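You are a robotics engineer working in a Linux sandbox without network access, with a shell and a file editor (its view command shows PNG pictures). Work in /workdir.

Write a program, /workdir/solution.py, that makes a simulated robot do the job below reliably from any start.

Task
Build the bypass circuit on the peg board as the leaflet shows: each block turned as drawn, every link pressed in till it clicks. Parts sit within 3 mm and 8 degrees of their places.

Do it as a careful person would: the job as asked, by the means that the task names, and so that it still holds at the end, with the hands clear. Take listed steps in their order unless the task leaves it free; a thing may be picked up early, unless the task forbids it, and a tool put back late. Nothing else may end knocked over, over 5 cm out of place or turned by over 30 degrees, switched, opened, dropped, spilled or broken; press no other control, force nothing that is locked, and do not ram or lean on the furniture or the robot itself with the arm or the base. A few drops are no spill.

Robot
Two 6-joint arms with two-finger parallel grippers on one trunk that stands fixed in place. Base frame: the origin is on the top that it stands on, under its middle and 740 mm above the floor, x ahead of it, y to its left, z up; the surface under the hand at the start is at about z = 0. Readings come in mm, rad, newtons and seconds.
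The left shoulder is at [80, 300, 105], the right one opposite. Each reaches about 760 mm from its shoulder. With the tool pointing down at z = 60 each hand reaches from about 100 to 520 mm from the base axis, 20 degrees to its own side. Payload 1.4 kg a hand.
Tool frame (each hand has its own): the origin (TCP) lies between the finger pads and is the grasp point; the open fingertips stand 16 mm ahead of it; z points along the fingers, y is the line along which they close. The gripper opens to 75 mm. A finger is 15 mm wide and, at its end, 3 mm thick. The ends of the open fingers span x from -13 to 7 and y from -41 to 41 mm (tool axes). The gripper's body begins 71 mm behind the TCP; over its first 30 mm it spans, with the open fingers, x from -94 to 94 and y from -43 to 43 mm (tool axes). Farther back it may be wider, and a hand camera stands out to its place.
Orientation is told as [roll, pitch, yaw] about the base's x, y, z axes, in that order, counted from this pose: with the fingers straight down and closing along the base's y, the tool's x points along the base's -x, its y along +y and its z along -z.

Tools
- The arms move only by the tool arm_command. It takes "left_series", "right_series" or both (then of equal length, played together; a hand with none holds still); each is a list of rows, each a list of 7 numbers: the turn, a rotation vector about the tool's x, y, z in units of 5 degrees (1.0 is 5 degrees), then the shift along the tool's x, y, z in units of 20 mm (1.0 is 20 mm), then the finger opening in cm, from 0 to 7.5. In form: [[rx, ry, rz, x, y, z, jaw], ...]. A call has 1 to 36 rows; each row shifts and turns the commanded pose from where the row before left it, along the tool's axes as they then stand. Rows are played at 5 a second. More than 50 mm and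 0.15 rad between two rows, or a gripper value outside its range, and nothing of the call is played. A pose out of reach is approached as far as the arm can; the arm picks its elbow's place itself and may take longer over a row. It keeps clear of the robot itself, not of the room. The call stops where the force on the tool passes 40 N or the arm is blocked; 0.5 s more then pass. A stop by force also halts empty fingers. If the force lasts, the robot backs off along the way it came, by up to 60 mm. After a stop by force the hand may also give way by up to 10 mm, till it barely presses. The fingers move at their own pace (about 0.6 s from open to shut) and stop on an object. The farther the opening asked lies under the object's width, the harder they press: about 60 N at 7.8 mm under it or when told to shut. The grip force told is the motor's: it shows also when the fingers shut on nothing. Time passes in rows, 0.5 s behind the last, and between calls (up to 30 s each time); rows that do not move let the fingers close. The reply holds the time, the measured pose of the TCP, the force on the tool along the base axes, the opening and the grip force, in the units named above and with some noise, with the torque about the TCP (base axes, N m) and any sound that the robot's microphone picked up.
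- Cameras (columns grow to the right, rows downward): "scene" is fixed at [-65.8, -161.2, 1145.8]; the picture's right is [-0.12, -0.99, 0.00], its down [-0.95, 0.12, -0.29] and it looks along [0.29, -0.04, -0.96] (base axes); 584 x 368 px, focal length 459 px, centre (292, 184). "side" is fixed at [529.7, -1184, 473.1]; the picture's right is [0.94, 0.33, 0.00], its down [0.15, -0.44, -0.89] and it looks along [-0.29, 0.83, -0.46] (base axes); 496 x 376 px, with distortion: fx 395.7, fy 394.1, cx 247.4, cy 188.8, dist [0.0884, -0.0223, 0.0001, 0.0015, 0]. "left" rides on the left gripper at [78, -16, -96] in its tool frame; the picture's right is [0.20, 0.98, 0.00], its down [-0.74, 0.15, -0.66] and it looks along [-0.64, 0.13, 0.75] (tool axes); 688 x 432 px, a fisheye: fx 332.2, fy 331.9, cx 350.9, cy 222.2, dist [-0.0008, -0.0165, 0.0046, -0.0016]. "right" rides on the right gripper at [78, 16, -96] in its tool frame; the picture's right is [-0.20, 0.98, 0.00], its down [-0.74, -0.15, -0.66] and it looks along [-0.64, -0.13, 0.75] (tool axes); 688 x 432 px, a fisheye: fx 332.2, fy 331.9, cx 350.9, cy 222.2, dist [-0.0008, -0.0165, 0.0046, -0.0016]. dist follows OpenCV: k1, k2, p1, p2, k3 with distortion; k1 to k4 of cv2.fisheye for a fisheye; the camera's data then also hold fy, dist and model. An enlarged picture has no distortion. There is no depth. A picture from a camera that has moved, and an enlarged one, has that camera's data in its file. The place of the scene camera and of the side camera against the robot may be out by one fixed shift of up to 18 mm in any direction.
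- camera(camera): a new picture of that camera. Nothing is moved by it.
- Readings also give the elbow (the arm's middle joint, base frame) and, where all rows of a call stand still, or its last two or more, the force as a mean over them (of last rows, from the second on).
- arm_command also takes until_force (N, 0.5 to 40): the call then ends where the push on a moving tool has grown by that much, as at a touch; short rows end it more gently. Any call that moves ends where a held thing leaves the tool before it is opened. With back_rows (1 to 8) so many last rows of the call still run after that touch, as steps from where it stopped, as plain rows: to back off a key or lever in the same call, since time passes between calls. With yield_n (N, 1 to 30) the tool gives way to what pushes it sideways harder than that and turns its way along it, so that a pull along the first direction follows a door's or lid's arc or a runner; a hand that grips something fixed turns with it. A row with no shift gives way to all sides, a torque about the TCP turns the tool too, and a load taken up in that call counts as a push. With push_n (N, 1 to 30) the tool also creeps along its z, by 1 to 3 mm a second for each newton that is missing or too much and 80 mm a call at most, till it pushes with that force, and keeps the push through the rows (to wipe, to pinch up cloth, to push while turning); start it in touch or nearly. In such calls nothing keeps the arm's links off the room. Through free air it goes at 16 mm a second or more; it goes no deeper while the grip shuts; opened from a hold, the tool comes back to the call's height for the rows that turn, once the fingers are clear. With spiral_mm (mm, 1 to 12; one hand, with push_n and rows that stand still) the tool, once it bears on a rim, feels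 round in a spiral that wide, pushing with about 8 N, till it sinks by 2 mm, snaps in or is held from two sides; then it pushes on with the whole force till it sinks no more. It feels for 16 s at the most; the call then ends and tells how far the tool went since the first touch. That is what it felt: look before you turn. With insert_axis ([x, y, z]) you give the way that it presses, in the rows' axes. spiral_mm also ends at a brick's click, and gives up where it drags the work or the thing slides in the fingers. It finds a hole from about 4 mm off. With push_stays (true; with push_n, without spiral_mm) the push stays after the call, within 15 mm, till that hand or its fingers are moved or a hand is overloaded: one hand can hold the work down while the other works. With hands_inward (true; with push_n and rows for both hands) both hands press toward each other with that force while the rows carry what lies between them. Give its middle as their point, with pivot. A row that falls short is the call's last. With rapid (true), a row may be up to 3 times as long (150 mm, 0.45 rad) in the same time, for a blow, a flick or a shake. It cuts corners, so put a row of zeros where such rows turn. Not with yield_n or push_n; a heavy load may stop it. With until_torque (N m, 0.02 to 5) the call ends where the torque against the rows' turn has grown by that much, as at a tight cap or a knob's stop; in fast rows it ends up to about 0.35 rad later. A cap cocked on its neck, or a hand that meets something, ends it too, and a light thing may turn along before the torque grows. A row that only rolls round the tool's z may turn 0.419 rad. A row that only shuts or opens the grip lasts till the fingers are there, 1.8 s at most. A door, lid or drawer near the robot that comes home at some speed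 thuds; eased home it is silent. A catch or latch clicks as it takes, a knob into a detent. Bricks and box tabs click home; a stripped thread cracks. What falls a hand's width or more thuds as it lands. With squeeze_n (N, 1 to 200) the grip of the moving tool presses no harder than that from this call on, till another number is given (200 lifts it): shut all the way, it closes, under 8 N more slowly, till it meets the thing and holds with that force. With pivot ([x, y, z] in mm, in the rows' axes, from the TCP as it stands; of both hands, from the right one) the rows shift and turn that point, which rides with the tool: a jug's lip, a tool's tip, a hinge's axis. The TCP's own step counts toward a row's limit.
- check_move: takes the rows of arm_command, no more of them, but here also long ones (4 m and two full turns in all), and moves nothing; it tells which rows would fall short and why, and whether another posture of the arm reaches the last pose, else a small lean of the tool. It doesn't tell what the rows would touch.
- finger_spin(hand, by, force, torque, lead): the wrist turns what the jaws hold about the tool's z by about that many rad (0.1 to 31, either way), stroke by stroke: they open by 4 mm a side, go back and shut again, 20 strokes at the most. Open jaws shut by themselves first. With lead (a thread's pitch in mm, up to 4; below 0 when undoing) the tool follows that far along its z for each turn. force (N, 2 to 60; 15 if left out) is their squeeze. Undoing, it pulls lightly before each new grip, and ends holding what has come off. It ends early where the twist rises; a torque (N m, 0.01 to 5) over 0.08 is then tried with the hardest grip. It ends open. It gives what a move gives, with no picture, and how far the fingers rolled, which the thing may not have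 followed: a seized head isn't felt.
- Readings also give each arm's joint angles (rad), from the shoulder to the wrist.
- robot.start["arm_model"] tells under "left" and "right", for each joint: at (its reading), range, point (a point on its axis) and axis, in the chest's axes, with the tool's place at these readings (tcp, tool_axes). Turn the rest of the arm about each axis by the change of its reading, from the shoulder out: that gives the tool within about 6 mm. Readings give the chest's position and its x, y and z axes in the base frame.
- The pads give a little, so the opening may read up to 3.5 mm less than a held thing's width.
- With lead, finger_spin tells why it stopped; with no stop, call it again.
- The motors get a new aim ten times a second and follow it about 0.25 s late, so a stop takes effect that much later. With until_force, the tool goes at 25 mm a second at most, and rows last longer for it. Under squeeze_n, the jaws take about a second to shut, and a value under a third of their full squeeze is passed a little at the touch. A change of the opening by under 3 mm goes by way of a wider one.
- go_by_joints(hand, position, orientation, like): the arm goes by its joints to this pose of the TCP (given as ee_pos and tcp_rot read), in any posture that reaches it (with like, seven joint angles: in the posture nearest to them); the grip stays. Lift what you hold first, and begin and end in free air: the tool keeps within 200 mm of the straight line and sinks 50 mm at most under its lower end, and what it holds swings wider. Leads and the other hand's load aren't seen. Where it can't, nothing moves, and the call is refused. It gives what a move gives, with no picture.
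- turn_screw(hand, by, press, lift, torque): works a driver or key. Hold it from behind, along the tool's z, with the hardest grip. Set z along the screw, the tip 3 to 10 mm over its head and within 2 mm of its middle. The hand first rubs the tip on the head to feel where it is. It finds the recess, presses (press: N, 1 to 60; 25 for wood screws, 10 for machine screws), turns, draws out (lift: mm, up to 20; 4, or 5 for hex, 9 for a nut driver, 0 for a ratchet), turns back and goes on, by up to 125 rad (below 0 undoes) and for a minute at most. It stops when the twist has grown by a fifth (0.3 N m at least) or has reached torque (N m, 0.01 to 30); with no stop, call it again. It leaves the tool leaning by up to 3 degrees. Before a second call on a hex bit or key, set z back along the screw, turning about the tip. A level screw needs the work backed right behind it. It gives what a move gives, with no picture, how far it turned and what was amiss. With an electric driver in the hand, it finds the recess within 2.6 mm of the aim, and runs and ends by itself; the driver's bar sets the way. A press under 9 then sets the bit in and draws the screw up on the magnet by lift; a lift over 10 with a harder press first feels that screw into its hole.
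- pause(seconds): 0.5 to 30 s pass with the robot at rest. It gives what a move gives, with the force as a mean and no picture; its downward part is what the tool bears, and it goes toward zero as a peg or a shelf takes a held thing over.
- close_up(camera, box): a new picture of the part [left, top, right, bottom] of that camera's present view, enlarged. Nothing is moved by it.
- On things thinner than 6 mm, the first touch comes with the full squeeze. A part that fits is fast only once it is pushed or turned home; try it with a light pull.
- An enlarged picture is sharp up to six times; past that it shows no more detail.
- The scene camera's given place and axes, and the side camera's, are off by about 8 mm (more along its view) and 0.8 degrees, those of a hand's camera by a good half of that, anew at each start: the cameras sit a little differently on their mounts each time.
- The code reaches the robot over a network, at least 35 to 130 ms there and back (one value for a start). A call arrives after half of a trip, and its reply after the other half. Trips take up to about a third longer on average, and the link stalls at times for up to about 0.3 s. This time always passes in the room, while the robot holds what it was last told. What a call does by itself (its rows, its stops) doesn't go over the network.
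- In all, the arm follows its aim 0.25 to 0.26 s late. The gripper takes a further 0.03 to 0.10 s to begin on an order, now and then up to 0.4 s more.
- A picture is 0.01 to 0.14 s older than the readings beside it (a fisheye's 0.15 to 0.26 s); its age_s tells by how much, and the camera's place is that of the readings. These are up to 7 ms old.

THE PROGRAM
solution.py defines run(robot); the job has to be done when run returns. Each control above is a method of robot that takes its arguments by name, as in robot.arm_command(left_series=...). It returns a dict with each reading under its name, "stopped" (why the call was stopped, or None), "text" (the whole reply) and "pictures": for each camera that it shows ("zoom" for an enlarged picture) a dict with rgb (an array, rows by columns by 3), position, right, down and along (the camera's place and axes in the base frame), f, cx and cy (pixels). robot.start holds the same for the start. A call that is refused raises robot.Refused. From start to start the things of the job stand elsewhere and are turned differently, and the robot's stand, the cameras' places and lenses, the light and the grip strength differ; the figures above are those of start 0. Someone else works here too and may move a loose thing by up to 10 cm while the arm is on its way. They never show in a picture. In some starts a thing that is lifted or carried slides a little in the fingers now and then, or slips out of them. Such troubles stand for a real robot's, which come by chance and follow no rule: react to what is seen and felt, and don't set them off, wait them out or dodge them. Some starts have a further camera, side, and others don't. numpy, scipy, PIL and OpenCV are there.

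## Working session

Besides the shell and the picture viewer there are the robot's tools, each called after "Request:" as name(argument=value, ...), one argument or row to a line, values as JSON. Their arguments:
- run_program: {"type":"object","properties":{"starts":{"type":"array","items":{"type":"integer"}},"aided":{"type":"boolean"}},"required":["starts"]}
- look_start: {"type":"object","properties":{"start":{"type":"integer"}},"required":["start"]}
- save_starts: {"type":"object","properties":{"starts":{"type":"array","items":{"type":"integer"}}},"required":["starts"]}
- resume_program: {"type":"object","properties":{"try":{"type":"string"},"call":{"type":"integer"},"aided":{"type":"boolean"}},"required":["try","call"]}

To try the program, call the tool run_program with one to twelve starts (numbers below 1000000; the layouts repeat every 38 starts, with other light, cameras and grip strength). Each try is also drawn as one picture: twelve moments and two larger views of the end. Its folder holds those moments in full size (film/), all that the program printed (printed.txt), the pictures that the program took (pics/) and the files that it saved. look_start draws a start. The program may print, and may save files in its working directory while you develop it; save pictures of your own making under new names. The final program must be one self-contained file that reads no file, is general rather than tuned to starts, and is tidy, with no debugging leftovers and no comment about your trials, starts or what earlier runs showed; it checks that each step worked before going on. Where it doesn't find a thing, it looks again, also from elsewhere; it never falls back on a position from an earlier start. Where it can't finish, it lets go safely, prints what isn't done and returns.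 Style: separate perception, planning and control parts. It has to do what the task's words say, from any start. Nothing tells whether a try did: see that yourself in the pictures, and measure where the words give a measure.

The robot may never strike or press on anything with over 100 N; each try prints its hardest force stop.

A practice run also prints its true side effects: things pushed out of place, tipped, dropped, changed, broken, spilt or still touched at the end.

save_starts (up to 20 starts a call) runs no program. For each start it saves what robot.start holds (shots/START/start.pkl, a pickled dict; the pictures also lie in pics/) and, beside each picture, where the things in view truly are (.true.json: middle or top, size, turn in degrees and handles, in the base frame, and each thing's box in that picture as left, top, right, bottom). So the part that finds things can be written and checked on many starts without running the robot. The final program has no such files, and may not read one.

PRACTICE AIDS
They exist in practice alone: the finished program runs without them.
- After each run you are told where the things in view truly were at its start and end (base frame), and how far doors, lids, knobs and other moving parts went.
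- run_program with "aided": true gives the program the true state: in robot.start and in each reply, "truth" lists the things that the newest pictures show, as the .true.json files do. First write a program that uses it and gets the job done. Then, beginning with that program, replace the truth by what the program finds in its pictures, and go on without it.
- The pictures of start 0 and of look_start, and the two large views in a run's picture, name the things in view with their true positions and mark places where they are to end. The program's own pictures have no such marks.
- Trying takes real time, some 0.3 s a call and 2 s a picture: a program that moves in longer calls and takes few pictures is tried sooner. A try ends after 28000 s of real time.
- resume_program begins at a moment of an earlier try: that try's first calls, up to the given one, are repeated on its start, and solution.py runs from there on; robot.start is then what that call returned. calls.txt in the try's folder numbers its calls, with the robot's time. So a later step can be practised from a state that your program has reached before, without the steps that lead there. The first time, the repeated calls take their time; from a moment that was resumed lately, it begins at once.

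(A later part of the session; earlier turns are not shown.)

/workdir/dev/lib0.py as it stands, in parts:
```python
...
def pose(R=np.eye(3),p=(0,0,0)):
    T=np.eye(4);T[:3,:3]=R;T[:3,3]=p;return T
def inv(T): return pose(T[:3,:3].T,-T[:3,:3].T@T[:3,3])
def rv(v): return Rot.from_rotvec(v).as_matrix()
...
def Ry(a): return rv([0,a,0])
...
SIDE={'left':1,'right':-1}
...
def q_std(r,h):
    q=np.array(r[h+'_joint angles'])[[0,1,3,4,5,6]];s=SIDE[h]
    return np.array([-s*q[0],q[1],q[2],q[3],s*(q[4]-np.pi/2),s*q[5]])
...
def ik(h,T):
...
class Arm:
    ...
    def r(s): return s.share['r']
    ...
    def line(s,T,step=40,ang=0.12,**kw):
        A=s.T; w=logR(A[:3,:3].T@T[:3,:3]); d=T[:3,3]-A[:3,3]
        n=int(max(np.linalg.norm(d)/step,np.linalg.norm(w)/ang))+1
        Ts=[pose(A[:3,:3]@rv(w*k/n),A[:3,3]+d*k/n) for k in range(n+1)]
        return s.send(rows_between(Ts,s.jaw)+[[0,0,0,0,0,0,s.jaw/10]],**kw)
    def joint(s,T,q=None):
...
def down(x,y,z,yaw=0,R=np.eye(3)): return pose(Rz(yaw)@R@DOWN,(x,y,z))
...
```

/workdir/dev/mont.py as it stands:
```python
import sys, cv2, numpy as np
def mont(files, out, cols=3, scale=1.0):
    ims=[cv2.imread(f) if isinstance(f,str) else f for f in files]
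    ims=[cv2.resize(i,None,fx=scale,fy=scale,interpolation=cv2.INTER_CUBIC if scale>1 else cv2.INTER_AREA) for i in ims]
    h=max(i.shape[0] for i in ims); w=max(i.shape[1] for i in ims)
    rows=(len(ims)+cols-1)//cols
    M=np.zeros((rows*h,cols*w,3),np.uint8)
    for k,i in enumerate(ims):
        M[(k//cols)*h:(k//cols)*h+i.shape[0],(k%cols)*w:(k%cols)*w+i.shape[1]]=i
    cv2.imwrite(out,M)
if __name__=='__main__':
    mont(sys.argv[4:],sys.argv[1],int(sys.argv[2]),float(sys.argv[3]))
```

View /workdir/dev/m1.png

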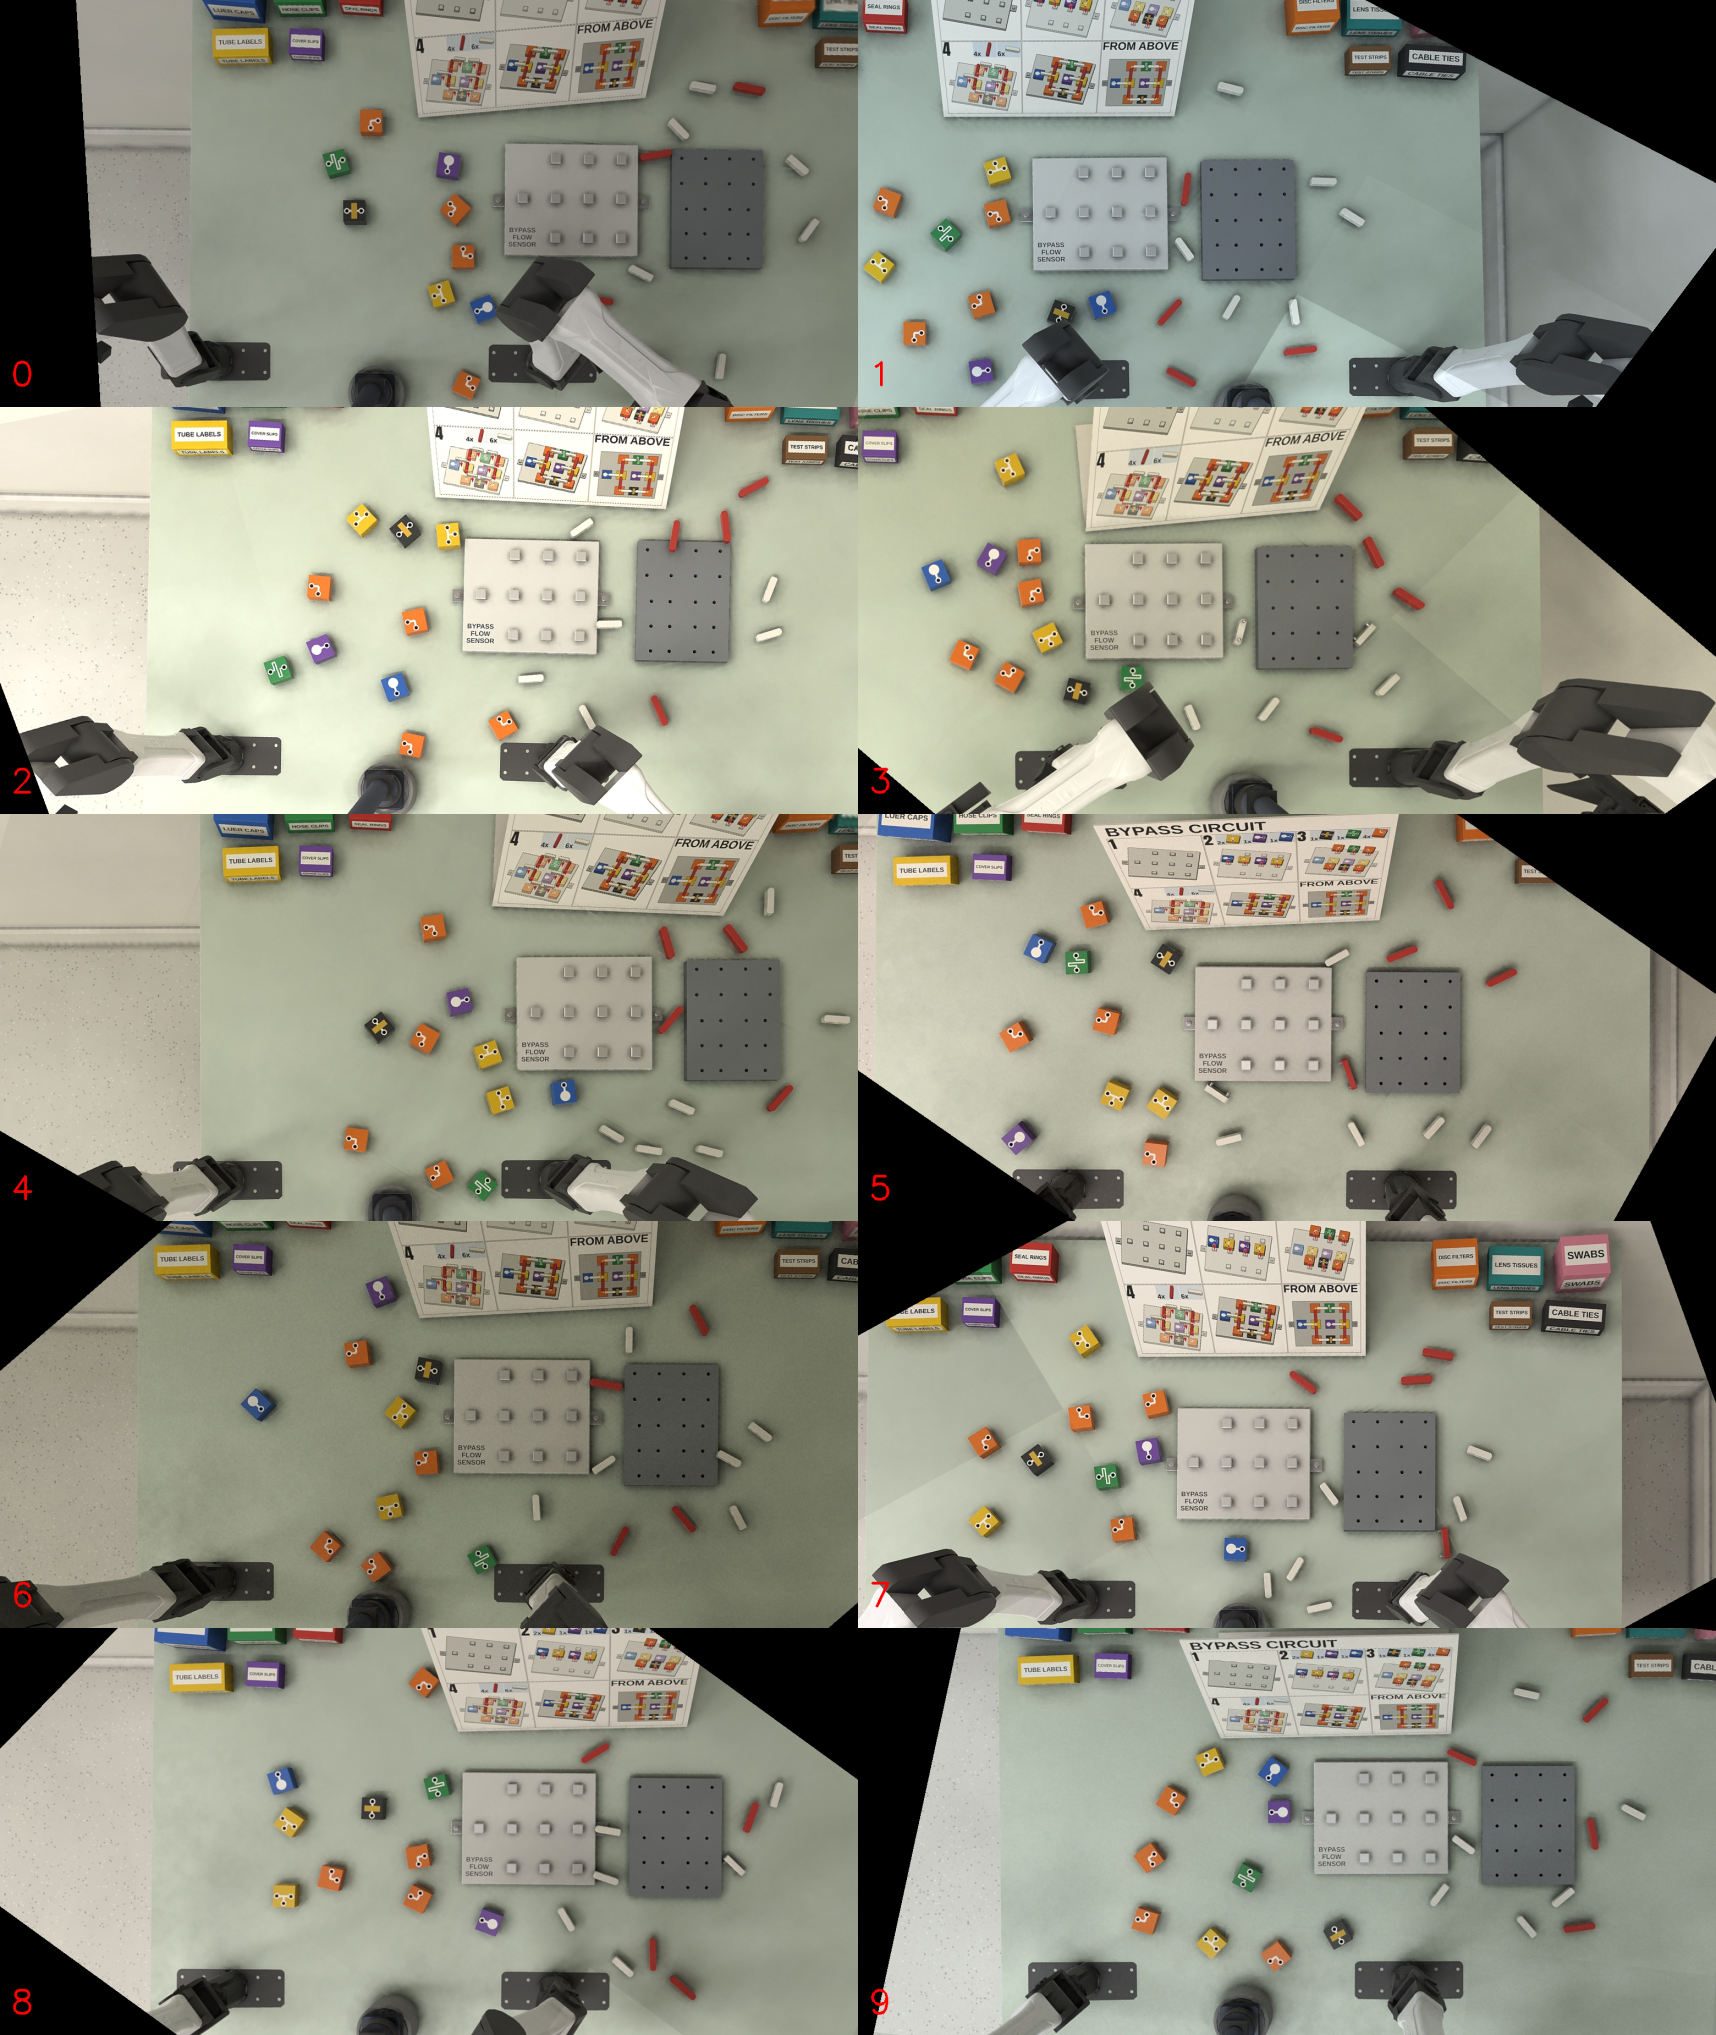

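View /workdir/dev/m2.png

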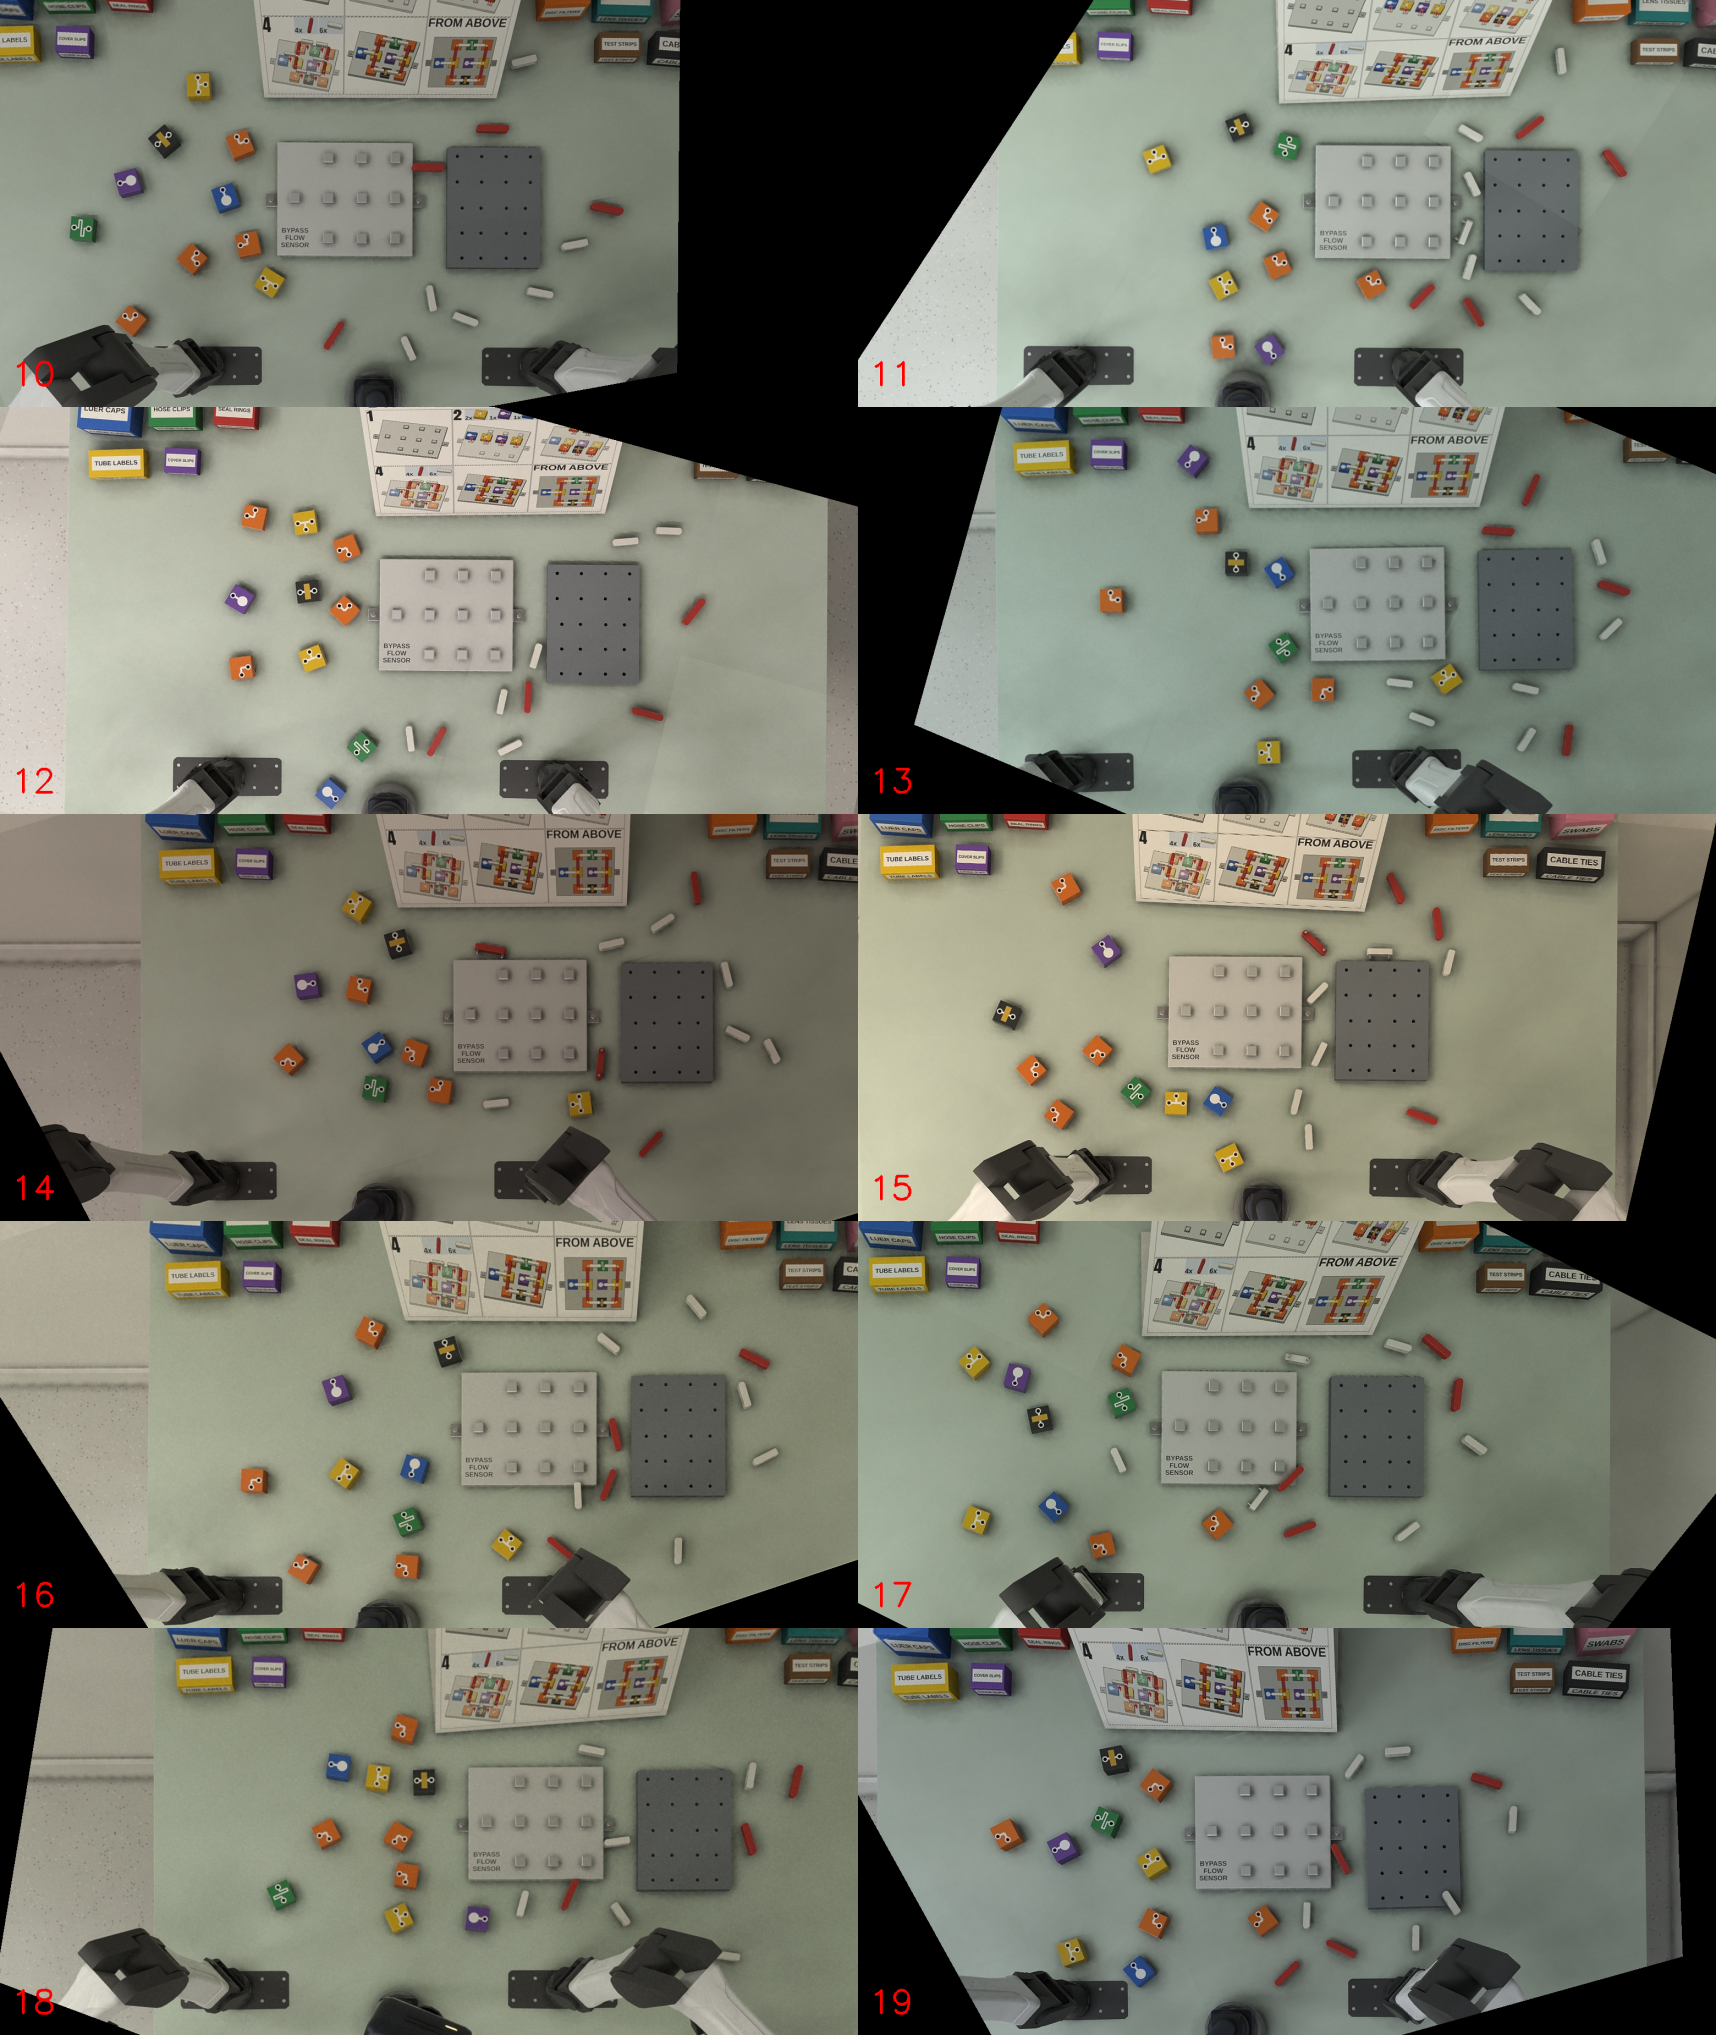

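```bash
cd /workdir
cat > solution.py <<'E'
import sys; sys.path.insert(0,'/workdir/dev')
from lib0 import *
def run(robot):
    sh={'r':robot.start}; arms={h:Arm(robot,h,sh) for h in SIDE}
    B=np.array([358,-338]) if robot.start['right_ee_pos'][0]<200 else np.array([280,0])
    for A in arms.values():
        s=SIDE[A.h]; q=q_std(A.r,A.h)
        A.joint(None,[q[0],-0.2,1.8,1.45,0,0]); A.joint(None,[s*1.5,-0.2,1.8,1.45,0,0])
    rng=np.random.default_rng(1); log=[]
    for h in (['right'] if B[1] else ['right','left']):
        A=arms[h]; s=SIDE[h]; A.joint(None,[0,-0.2,1.8,1.45,0,0]); n=0
        while n<(45 if B[1] else 30):
            p=B+rng.uniform([-170,-130],[50,130]); z=rng.uniform(55,130); az=np.arctan2(p[1]-300*s,p[0]-60)
            yaw=az+rng.uniform(-1.9,1.9); t=rng.normal(0,0.15,2)*(n%2)
            T=down(p[0],p[1],z,yaw,rv([t[0],t[1],0])); q=ik(h,T)
            if q is None or abs(q[3])>1.5 or q[2]<0.35 or abs(q[5])>2: continue
            look=T[:3,:3]@[-.64,0,.75]; c=T[:3,3]+T[:3,:3]@[78,0,-96]; g=c-look*c[2]/look[2]
            if np.abs(g[:2]-B).max()>110 or np.hypot(*c[:2])<150 or np.hypot(*p)<170: continue
            A.joint(T); r=robot.pause(seconds=0.5); sh['r']=r
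            log.append((h,{k:v for k,v in r.items() if k!='text'},robot.camera(camera=h)['pictures'][h],T)); n+=1
        A.joint(None,[0,-0.2,1.8,1.45,0,0]); A.joint(None,[s*1.5,-0.2,1.8,1.45,0,0])
    pickle.dump(log,open('log.pkl','wb'))
E
```

```text
(no output)
```

Request:
run_program(
  starts=[0,7],
)

```text
start 0: the program ran to its end; ended at 193 s after 142 calls; force stops 0; side effects: none; picture: runs/008_start0/film.png
truly, at the start (base frame, mm): inlet block middle [158.0, -191.0, 9.0], turned 112.0 degrees; outlet block middle [419.0, -124.0, 9.0], turned 172.0 degrees; tee block middle [184.0, -113.0, 9.0], turned -72.0 degrees; tee block middle [167.0, -288.0, 9.0], turned -168.0 degrees; coil block middle [421.0, 80.0, 9.0], turned 106.0 degrees; sensor block middle [333.0, 46.0, 9.0], turned -89.0 degrees; elbow block middle [19.0, -159.0, 9.0], turned -114.0 degrees; elbow block middle [339.0, -138.0, 9.0], turned 48.0 degrees; elbow block middle [253.0, -152.0, 9.0], turned -90.0 degrees; elbow block middle [497.0, 17.0, 9.0], turned -180.0 degrees; short link middle [307.0, -786.0, 9.0], turned 144.0 degrees; short link middle [490.0, -545.0, 9.0], turned -136.0 degrees; short link middle [226.0, -477.0, 9.0], turned 64.0 degrees; short link middle [57.0, -625.0, 9.0], turned -7.0 degrees; short link middle [568.0, -589.0, 9.0], turned 80.0 degrees; short link middle [427.0, -765.0, 9.0], turned -130.0 degrees
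truly, at the end (base frame, mm): inlet block middle [158.0, -191.0, 9.0], turned 112.0 degrees; outlet block middle [419.0, -124.0, 9.0], turned 172.0 degrees; tee block middle [184.0, -113.0, 9.0], turned -72.0 degrees; tee block middle [167.0, -288.0, 9.0], turned -168.0 degrees; coil block middle [421.0, 80.0, 9.0], turned 106.0 degrees; sensor block middle [333.0, 46.0, 9.0], turned -89.0 degrees; elbow block middle [19.0, -159.0, 9.0], turned -114.0 degrees; elbow block middle [339.0, -138.0, 9.0], turned 48.0 degrees; elbow block middle [253.0, -152.0, 9.0], turned -90.0 degrees; elbow block middle [497.0, 17.0, 9.0], turned -180.0 degrees; short link middle [307.0, -786.0, 9.0], turned 144.0 degrees; short link middle [490.0, -545.0, 9.0], turned -136.0 degrees; short link middle [226.0, -477.0, 9.0], turned 64.0 degrees; short link middle [57.0, -625.0, 9.0], turned -7.0 degrees; short link middle [568.0, -589.0, 9.0], turned 80.0 degrees; short link middle [427.0, -765.0, 9.0], turned -130.0 degrees

start 7: the program ran to its end; ended at 258 s after 190 calls; force stops 0; side effects: none; picture: runs/008_start7/film.png
truly, at the start (base frame, mm): inlet block middle [151.0, 14.0, 9.0], turned -92.0 degrees; outlet block middle [332.0, 175.0, 9.0], turned -170.0 degrees; tee block middle [201.0, 474.0, 9.0], turned 42.0 degrees; tee block middle [535.0, 293.0, 9.0], turned -56.0 degrees; coil block middle [284.0, 251.0, 9.0], turned 98.0 degrees; sensor block middle [315.0, 379.0, 9.0], turned -53.0 degrees; elbow block middle [187.0, 220.0, 9.0], turned 7.0 degrees; elbow block middle [392.0, 299.0, 9.0], turned -83.0 degrees; elbow block middle [419.0, 162.0, 9.0], turned 13.0 degrees; elbow block middle [347.0, 477.0, 9.0], turned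 -147.0 degrees; short link middle [253.0, -158.0, 9.0], turned -143.0 degrees; short link middle [116.0, -96.0, 9.0], turned -31.0 degrees; short link middle [45.0, -141.0, 9.0], turned -77.0 degrees; short link middle [85.0, -46.0, 9.0], turned -176.0 degrees; short link middle [228.0, -397.0, 9.0], turned 20.0 degrees; short link middle [330.0, -434.0, 9.0], turned -111.0 degrees
truly, at the end (base frame, mm): inlet block middle [151.0, 14.0, 9.0], turned -92.0 degrees; outlet block middle [332.0, 175.0, 9.0], turned -170.0 degrees; tee block middle [201.0, 474.0, 9.0], turned 42.0 degrees; tee block middle [535.0, 293.0, 9.0], turned -56.0 degrees; coil block middle [284.0, 251.0, 9.0], turned 98.0 degrees; sensor block middle [315.0, 379.0, 9.0], turned -53.0 degrees; elbow block middle [187.0, 220.0, 9.0], turned 7.0 degrees; elbow block middle [392.0, 299.0, 9.0], turned -83.0 degrees; elbow block middle [419.0, 162.0, 9.0], turned 13.0 degrees; elbow block middle [347.0, 477.0, 9.0], turned -147.0 degrees; short link middle [253.0, -158.0, 9.0], turned -143.0 degrees; short link middle [116.0, -96.0, 9.0], turned -31.0 degrees; short link middle [45.0, -141.0, 9.0], turned -77.0 degrees; short link middle [85.0, -46.0, 9.0], turned -176.0 degrees; short link middle [228.0, -397.0, 9.0], turned 20.0 degrees; short link middle [330.0, -434.0, 9.0], turned -111.0 degrees
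```

```bash
cd /workdir; cat > dev/t.py <<'E'
import pickle,sys; sys.path.insert(0,'/workdir/dev')
from mont import *
a=pickle.load(open('/workdir/runs/008_start0/log.pkl','rb'));b=pickle.load(open('/workdir/runs/008_start7/log.pkl','rb'))
mont([x[2]['rgb'][...,::-1] for x in (a[0],a[3],b[2],b[40])],'/workdir/dev/m1.png',2,1.0)
E
python3 dev/t.py
```

```text
(no output)
```

View /workdir/dev/m1.png

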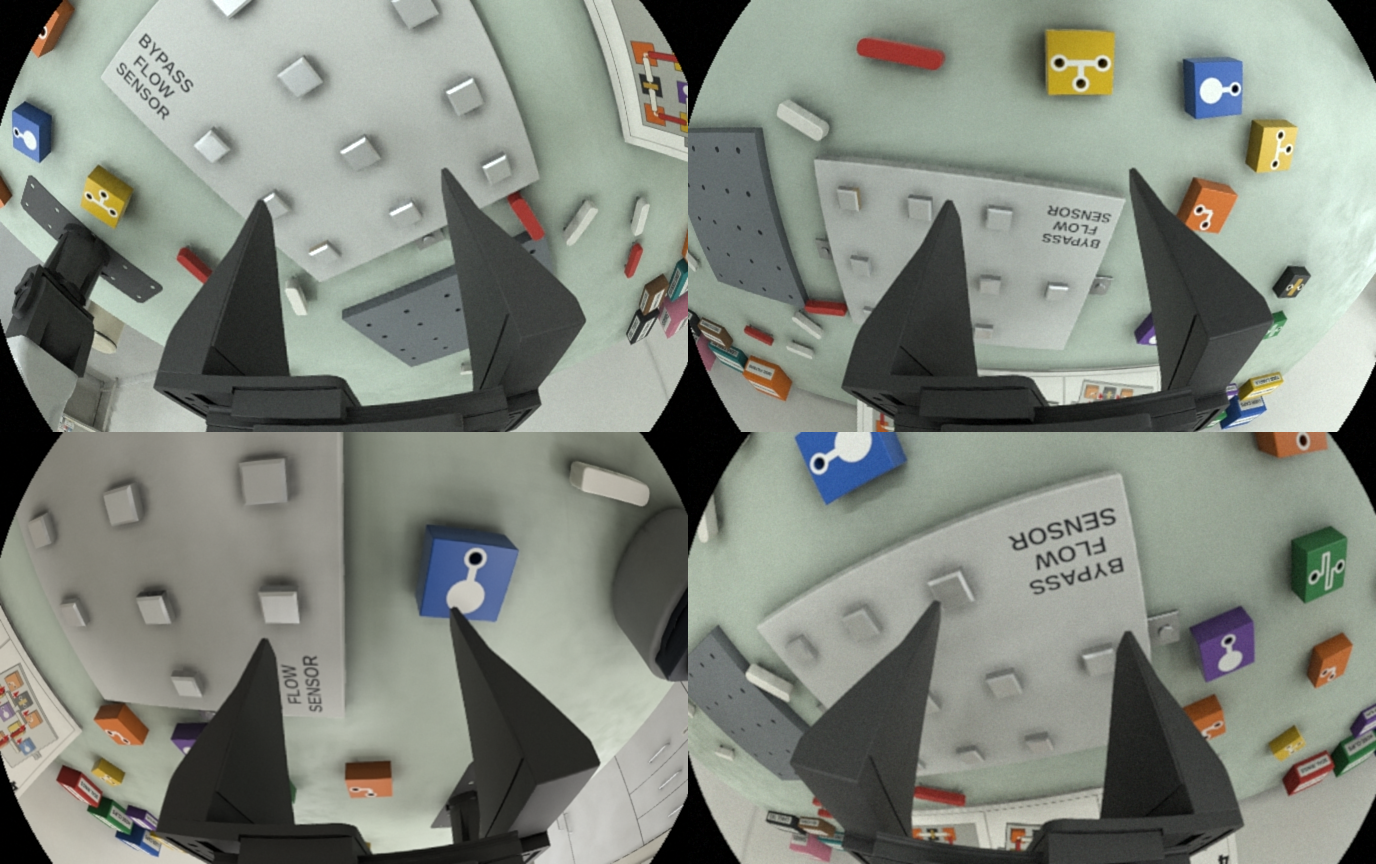

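```bash
cd /workdir; cat >> dev/lib0.py <<'E'
def cam_pose(c):
    R=np.stack([c['right'],c['down'],c['along']],1); U,_,V=np.linalg.svd(R); return pose(U@V,c['position'])
def proj(c,P,off=0.5):
    x=P[...,0];y=P[...,1];z=P[...,2]
    if c.get('model')=='fisheye':
        r=np.hypot(x,y)+1e-12; t=np.arctan2(r,z); k=c['dist']; t2=t*t
        s=t*(1+t2*(k[0]+t2*(k[1]+t2*(k[2]+t2*k[3]))))/r
        return np.stack([c['f']*s*x+c['cx']-off,c['fy']*s*y+c['cy']-off],-1)
    return np.stack([c['f']*x/z+c['cx']-off,c['f']*y/z+c['cy']-off],-1)
def app(T,P): return np.asarray(P)@T[:3,:3].T+T[:3,3]
E
cat > solution.py <<'E'
import sys; sys.path.insert(0,'/workdir/dev')
from lib0 import *
def run(robot):
    sh={'r':robot.start}; A=Arm(robot,'right',sh); L=Arm(robot,'left',sh); log=[]
    L.joint(None,[0,-0.2,1.8,1.45,0,0]); L.joint(None,[1.5,-0.2,1.8,1.45,0,0])
    A.joint(None,[-1,-0.2,1.8,1.45,0,0]); A.joint(None,[0,-0.2,1.8,1.45,0,0])
    for n,p in dict(inlet=(158,-191),outlet=(419,-124),tee=(184,-113),elbow=(339,-138),sensor=(333,46),coil=(421,80),link=(226,-477),peg=(358,-308),rack=(270,-600)).items():
        az=np.arctan2(p[1]+300,p[0]-60)
        for d in (0,15,30,45,-15,-30,-50,-70):
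            T=down(p[0]+(45-d)*np.cos(az),p[1]+(45-d)*np.sin(az),85,az); q=ik('right',T)
            if q is not None and abs(q[3])<1.53 and q[2]>0.3: break
        else: T=down(p[0]-20*np.cos(az),p[1]-20*np.sin(az),85,az,Ry(-0.3))
        A.joint(T); r=robot.pause(seconds=0.5); sh['r']=r
        c=robot.camera(camera='right')['pictures']['right']; u=proj(c,app(inv(cam_pose(c)),[p[0],p[1],15]))
        z=robot.close_up(camera='right',box=[float(x) for x in (u[0]-80,max(0,u[1]-80),u[0]+80,u[1]+80)])['pictures']['zoom']
        log.append((n,c,z))
    for b in ([286,110,390,195],[395,100,470,180]): log.append(('scene',None,robot.close_up(camera='scene',box=b)['pictures']['zoom']))
    pickle.dump(log,open('log.pkl','wb'))
E
```

```text
(no output)
```

Request:
run_program(
  starts=[0],
)

```text
start 0: the program ran to its end; ended at 40 s after 42 calls; force stops 0; side effects: none; picture: runs/009_start0/film.png
truly, at the start (base frame, mm): inlet block middle [158.0, -191.0, 9.0], turned 112.0 degrees; outlet block middle [419.0, -124.0, 9.0], turned 172.0 degrees; tee block middle [184.0, -113.0, 9.0], turned -72.0 degrees; tee block middle [167.0, -288.0, 9.0], turned -168.0 degrees; coil block middle [421.0, 80.0, 9.0], turned 106.0 degrees; sensor block middle [333.0, 46.0, 9.0], turned -89.0 degrees; elbow block middle [19.0, -159.0, 9.0], turned -114.0 degrees; elbow block middle [339.0, -138.0, 9.0], turned 48.0 degrees; elbow block middle [253.0, -152.0, 9.0], turned -90.0 degrees; elbow block middle [497.0, 17.0, 9.0], turned -180.0 degrees; short link middle [307.0, -786.0, 9.0], turned 144.0 degrees; short link middle [490.0, -545.0, 9.0], turned -136.0 degrees; short link middle [226.0, -477.0, 9.0], turned 64.0 degrees; short link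 middle [57.0, -625.0, 9.0], turned -7.0 degrees; short link middle [568.0, -589.0, 9.0], turned 80.0 degrees; short link middle [427.0, -765.0, 9.0], turned -130.0 degrees
truly, at the end (base frame, mm): inlet block middle [158.0, -191.0, 9.0], turned 112.0 degrees; outlet block middle [419.0, -124.0, 9.0], turned 172.0 degrees; tee block middle [184.0, -113.0, 9.0], turned -72.0 degrees; tee block middle [167.0, -288.0, 9.0], turned -168.0 degrees; coil block middle [421.0, 80.0, 9.0], turned 106.0 degrees; sensor block middle [333.0, 46.0, 9.0], turned -89.0 degrees; elbow block middle [19.0, -159.0, 9.0], turned -114.0 degrees; elbow block middle [339.0, -138.0, 9.0], turned 48.0 degrees; elbow block middle [253.0, -152.0, 9.0], turned -90.0 degrees; elbow block middle [497.0, 17.0, 9.0], turned -180.0 degrees; short link middle [307.0, -786.0, 9.0], turned 144.0 degrees; short link middle [490.0, -545.0, 9.0], turned -136.0 degrees; short link middle [226.0, -477.0, 9.0], turned 64.0 degrees; short link middle [57.0, -625.0, 9.0], turned -7.0 degrees; short link middle [568.0, -589.0, 9.0], turned 80.0 degrees; short link middle [427.0, -765.0, 9.0], turned -130.0 degrees
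```

```bash
cd /workdir; python3 dev/mont.py dev/m1.png 3 0.8 $(ls runs/009_start0/pics/*_zoom.png | head -9)
```

```text
(no output)
```

View /workdir/dev/m1.png

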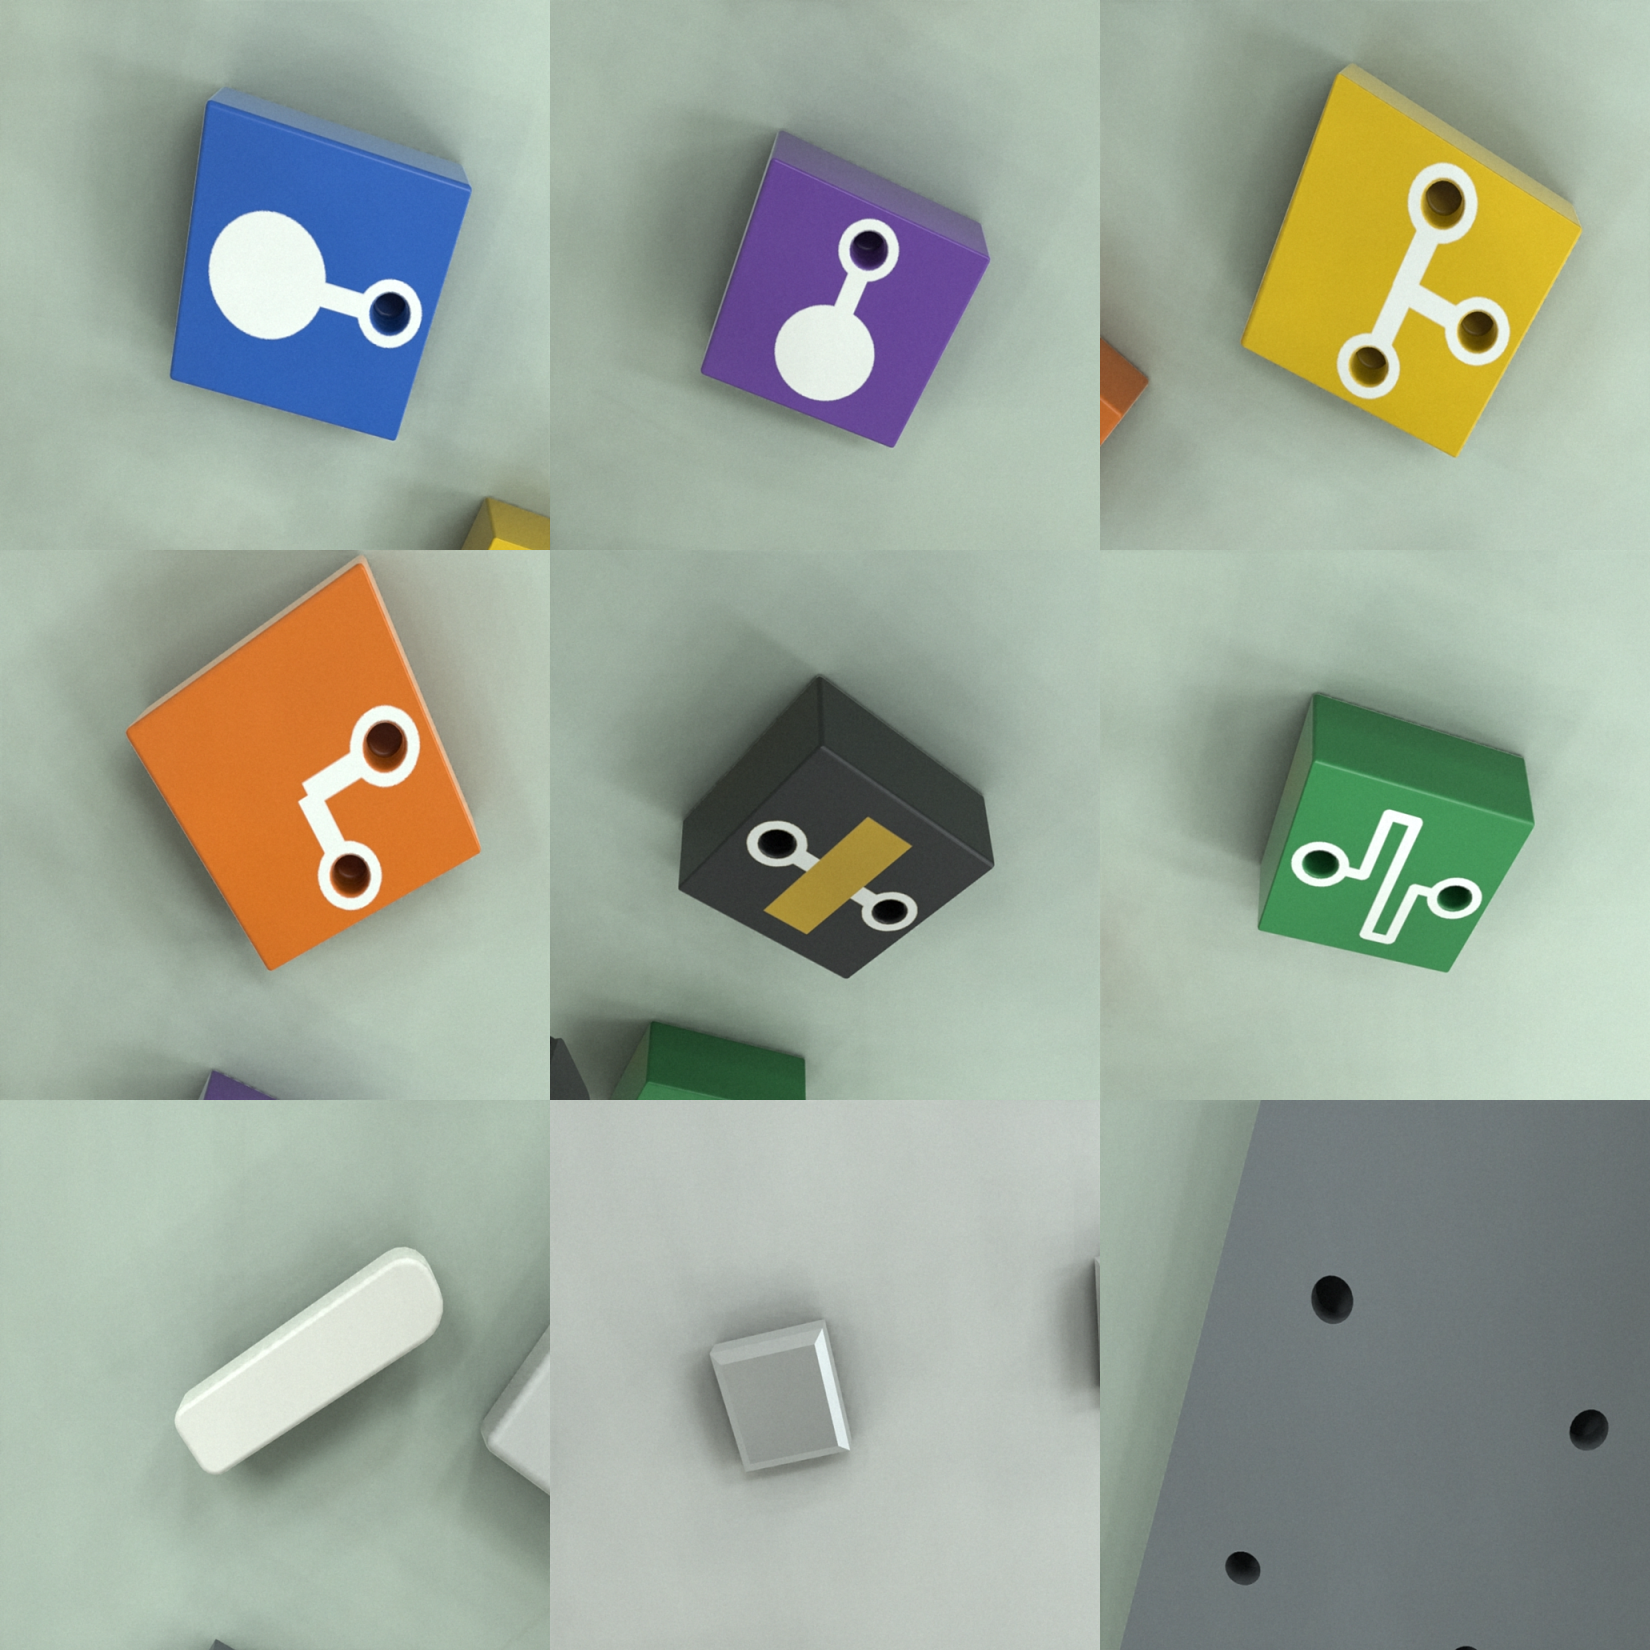

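```bash
cd /workdir
cat > dev/t.py <<'E'
import pickle,sys; sys.path.insert(0,'/workdir/dev')
from lib0 import *; from mont import mont
log=pickle.load(open('/workdir/runs/009_start0/log.pkl','rb'))
C={'inlet':[(207,99),(472,188),(396,441),(170,378)],'outlet':[(772,157),(990,260),(893,448),(701,373)],'tee':[(1339,73),(1582,229),(1456,458),(1242,346)],'elbow':[(126,732),(362,562),(481,851),(271,971)],'sensor':[(822,746),(994,865),(847,979),(678,889)],'coil':[(1315,760),(1535,825),(1448,972),(1258,930)]}
ims=[]
for k,(n,c,z) in enumerate(log[:6]):
    p=(np.array(C[n],float)-[550*(k%3),550*(k//3)])/0.8
    H=cv2.getPerspectiveTransform(p.astype('f4'),np.array([(20,20),(420,20),(420,420),(20,420)],'f4'))
    w=cv2.warpPerspective(z['rgb'],H,(440,440))
    m=(w.min(2)>170).astype('u1'); m[:25]=0;m[-25:]=0;m[:,:25]=0;m[:,-25:]=0
    cs,hier=cv2.findContours(m,cv2.RETR_CCOMP,cv2.CHAIN_APPROX_NONE)
    for ct,h in zip(cs,hier[0]):
        if len(ct)<50: continue
        if h[3]>=0: e=cv2.fitEllipse(ct); print(n,'hole',(np.array(e[0])-220)/10,np.array(e[1])/10)
        else: print(n,'bbox',(ct.min(0)[0]-220)/10,(ct.max(0)[0]-220)/10)
    w=w[...,::-1].copy()
    for g in range(20,421,50): cv2.line(w,(g,0),(g,440),(128,128,128),1); cv2.line(w,(0,g),(440,g),(128,128,128),1)
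    ims.append(w)
mont(ims,'/workdir/dev/m1.png',3,1)
# pixel convention: fisheye vs zoom
for n,c,z in log[:6]:
    H,W=z['rgb'].shape[:2]; u,v=np.meshgrid(np.arange(W),np.arange(H))
    P=np.stack([(u+.5-z['cx'])/z['f'],(v+.5-z['cy'])/z['f'],0*u+1],-1); m=proj(c,P,0).astype('f4')
    w=cv2.remap(c['rgb'].astype('f4').mean(2),m[...,0],m[...,1],cv2.INTER_CUBIC); g=cv2.GaussianBlur(z['rgb'].astype('f4').mean(2),(0,0),3)
    M=np.eye(2,3,dtype='f4'); _,M=cv2.findTransformECC(g,w,M,cv2.MOTION_TRANSLATION); print(n,z['f'],M[:,2]*c['f']/z['f'],np.abs(z['position']-c['position']).max(),np.abs(z['along']-c['along']).max())
E
python3 dev/t.py
```

```text
inlet bbox [-16.4  -8.8] [18.1  9.5]
inlet hole [13.015  0.209] [6.778 6.836]
outlet bbox [ -9.2 -18.1] [ 9.2 16.5]
outlet hole [  0.048 -13.045] [6.729 6.866]
tee bbox [ -5.4 -18.1] [18.2 18.3]
tee hole [-0.294 13.178] [6.841 6.907]
tee hole [13.081  0.   ] [6.796 6.903]
tee hole [ -0.175 -13.031] [6.814 6.857]
elbow bbox [-5.5 -5.1] [18.1 18.3]
elbow hole [-0.322 13.132] [6.818 6.904]
elbow hole [12.964  0.013] [6.786 6.902]
sensor bbox [ 5.5 -4.5] [18.5  5.5]
sensor hole [13.472  0.486] [7.044 7.065]
sensor bbox [-18.1  -4.6] [-5.1  5.5]
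sensor hole [-12.951   0.448] [7.012 7.066]
coil bbox [-18.3 -14.9] [18.3 15.9]
coil hole [13.147  0.504] [6.846 6.917]
coil hole [-13.213   0.493] [6.771 6.8  ]
inlet 1163.9 [-0.508  0.856] 0.0 0.0
outlet 1167.5 [-0.852 -0.756] 0.0 0.0
tee 1165.7 [-0.31   0.588] 0.0 0.0
elbow 1163.9 [3.233 0.516] 0.0 0.0
sensor 1276.9 [-0.735 -0.629] 0.09999999999999432 0.0
coil 1205.9 [-0.805 -0.762] 0.0 0.0
```

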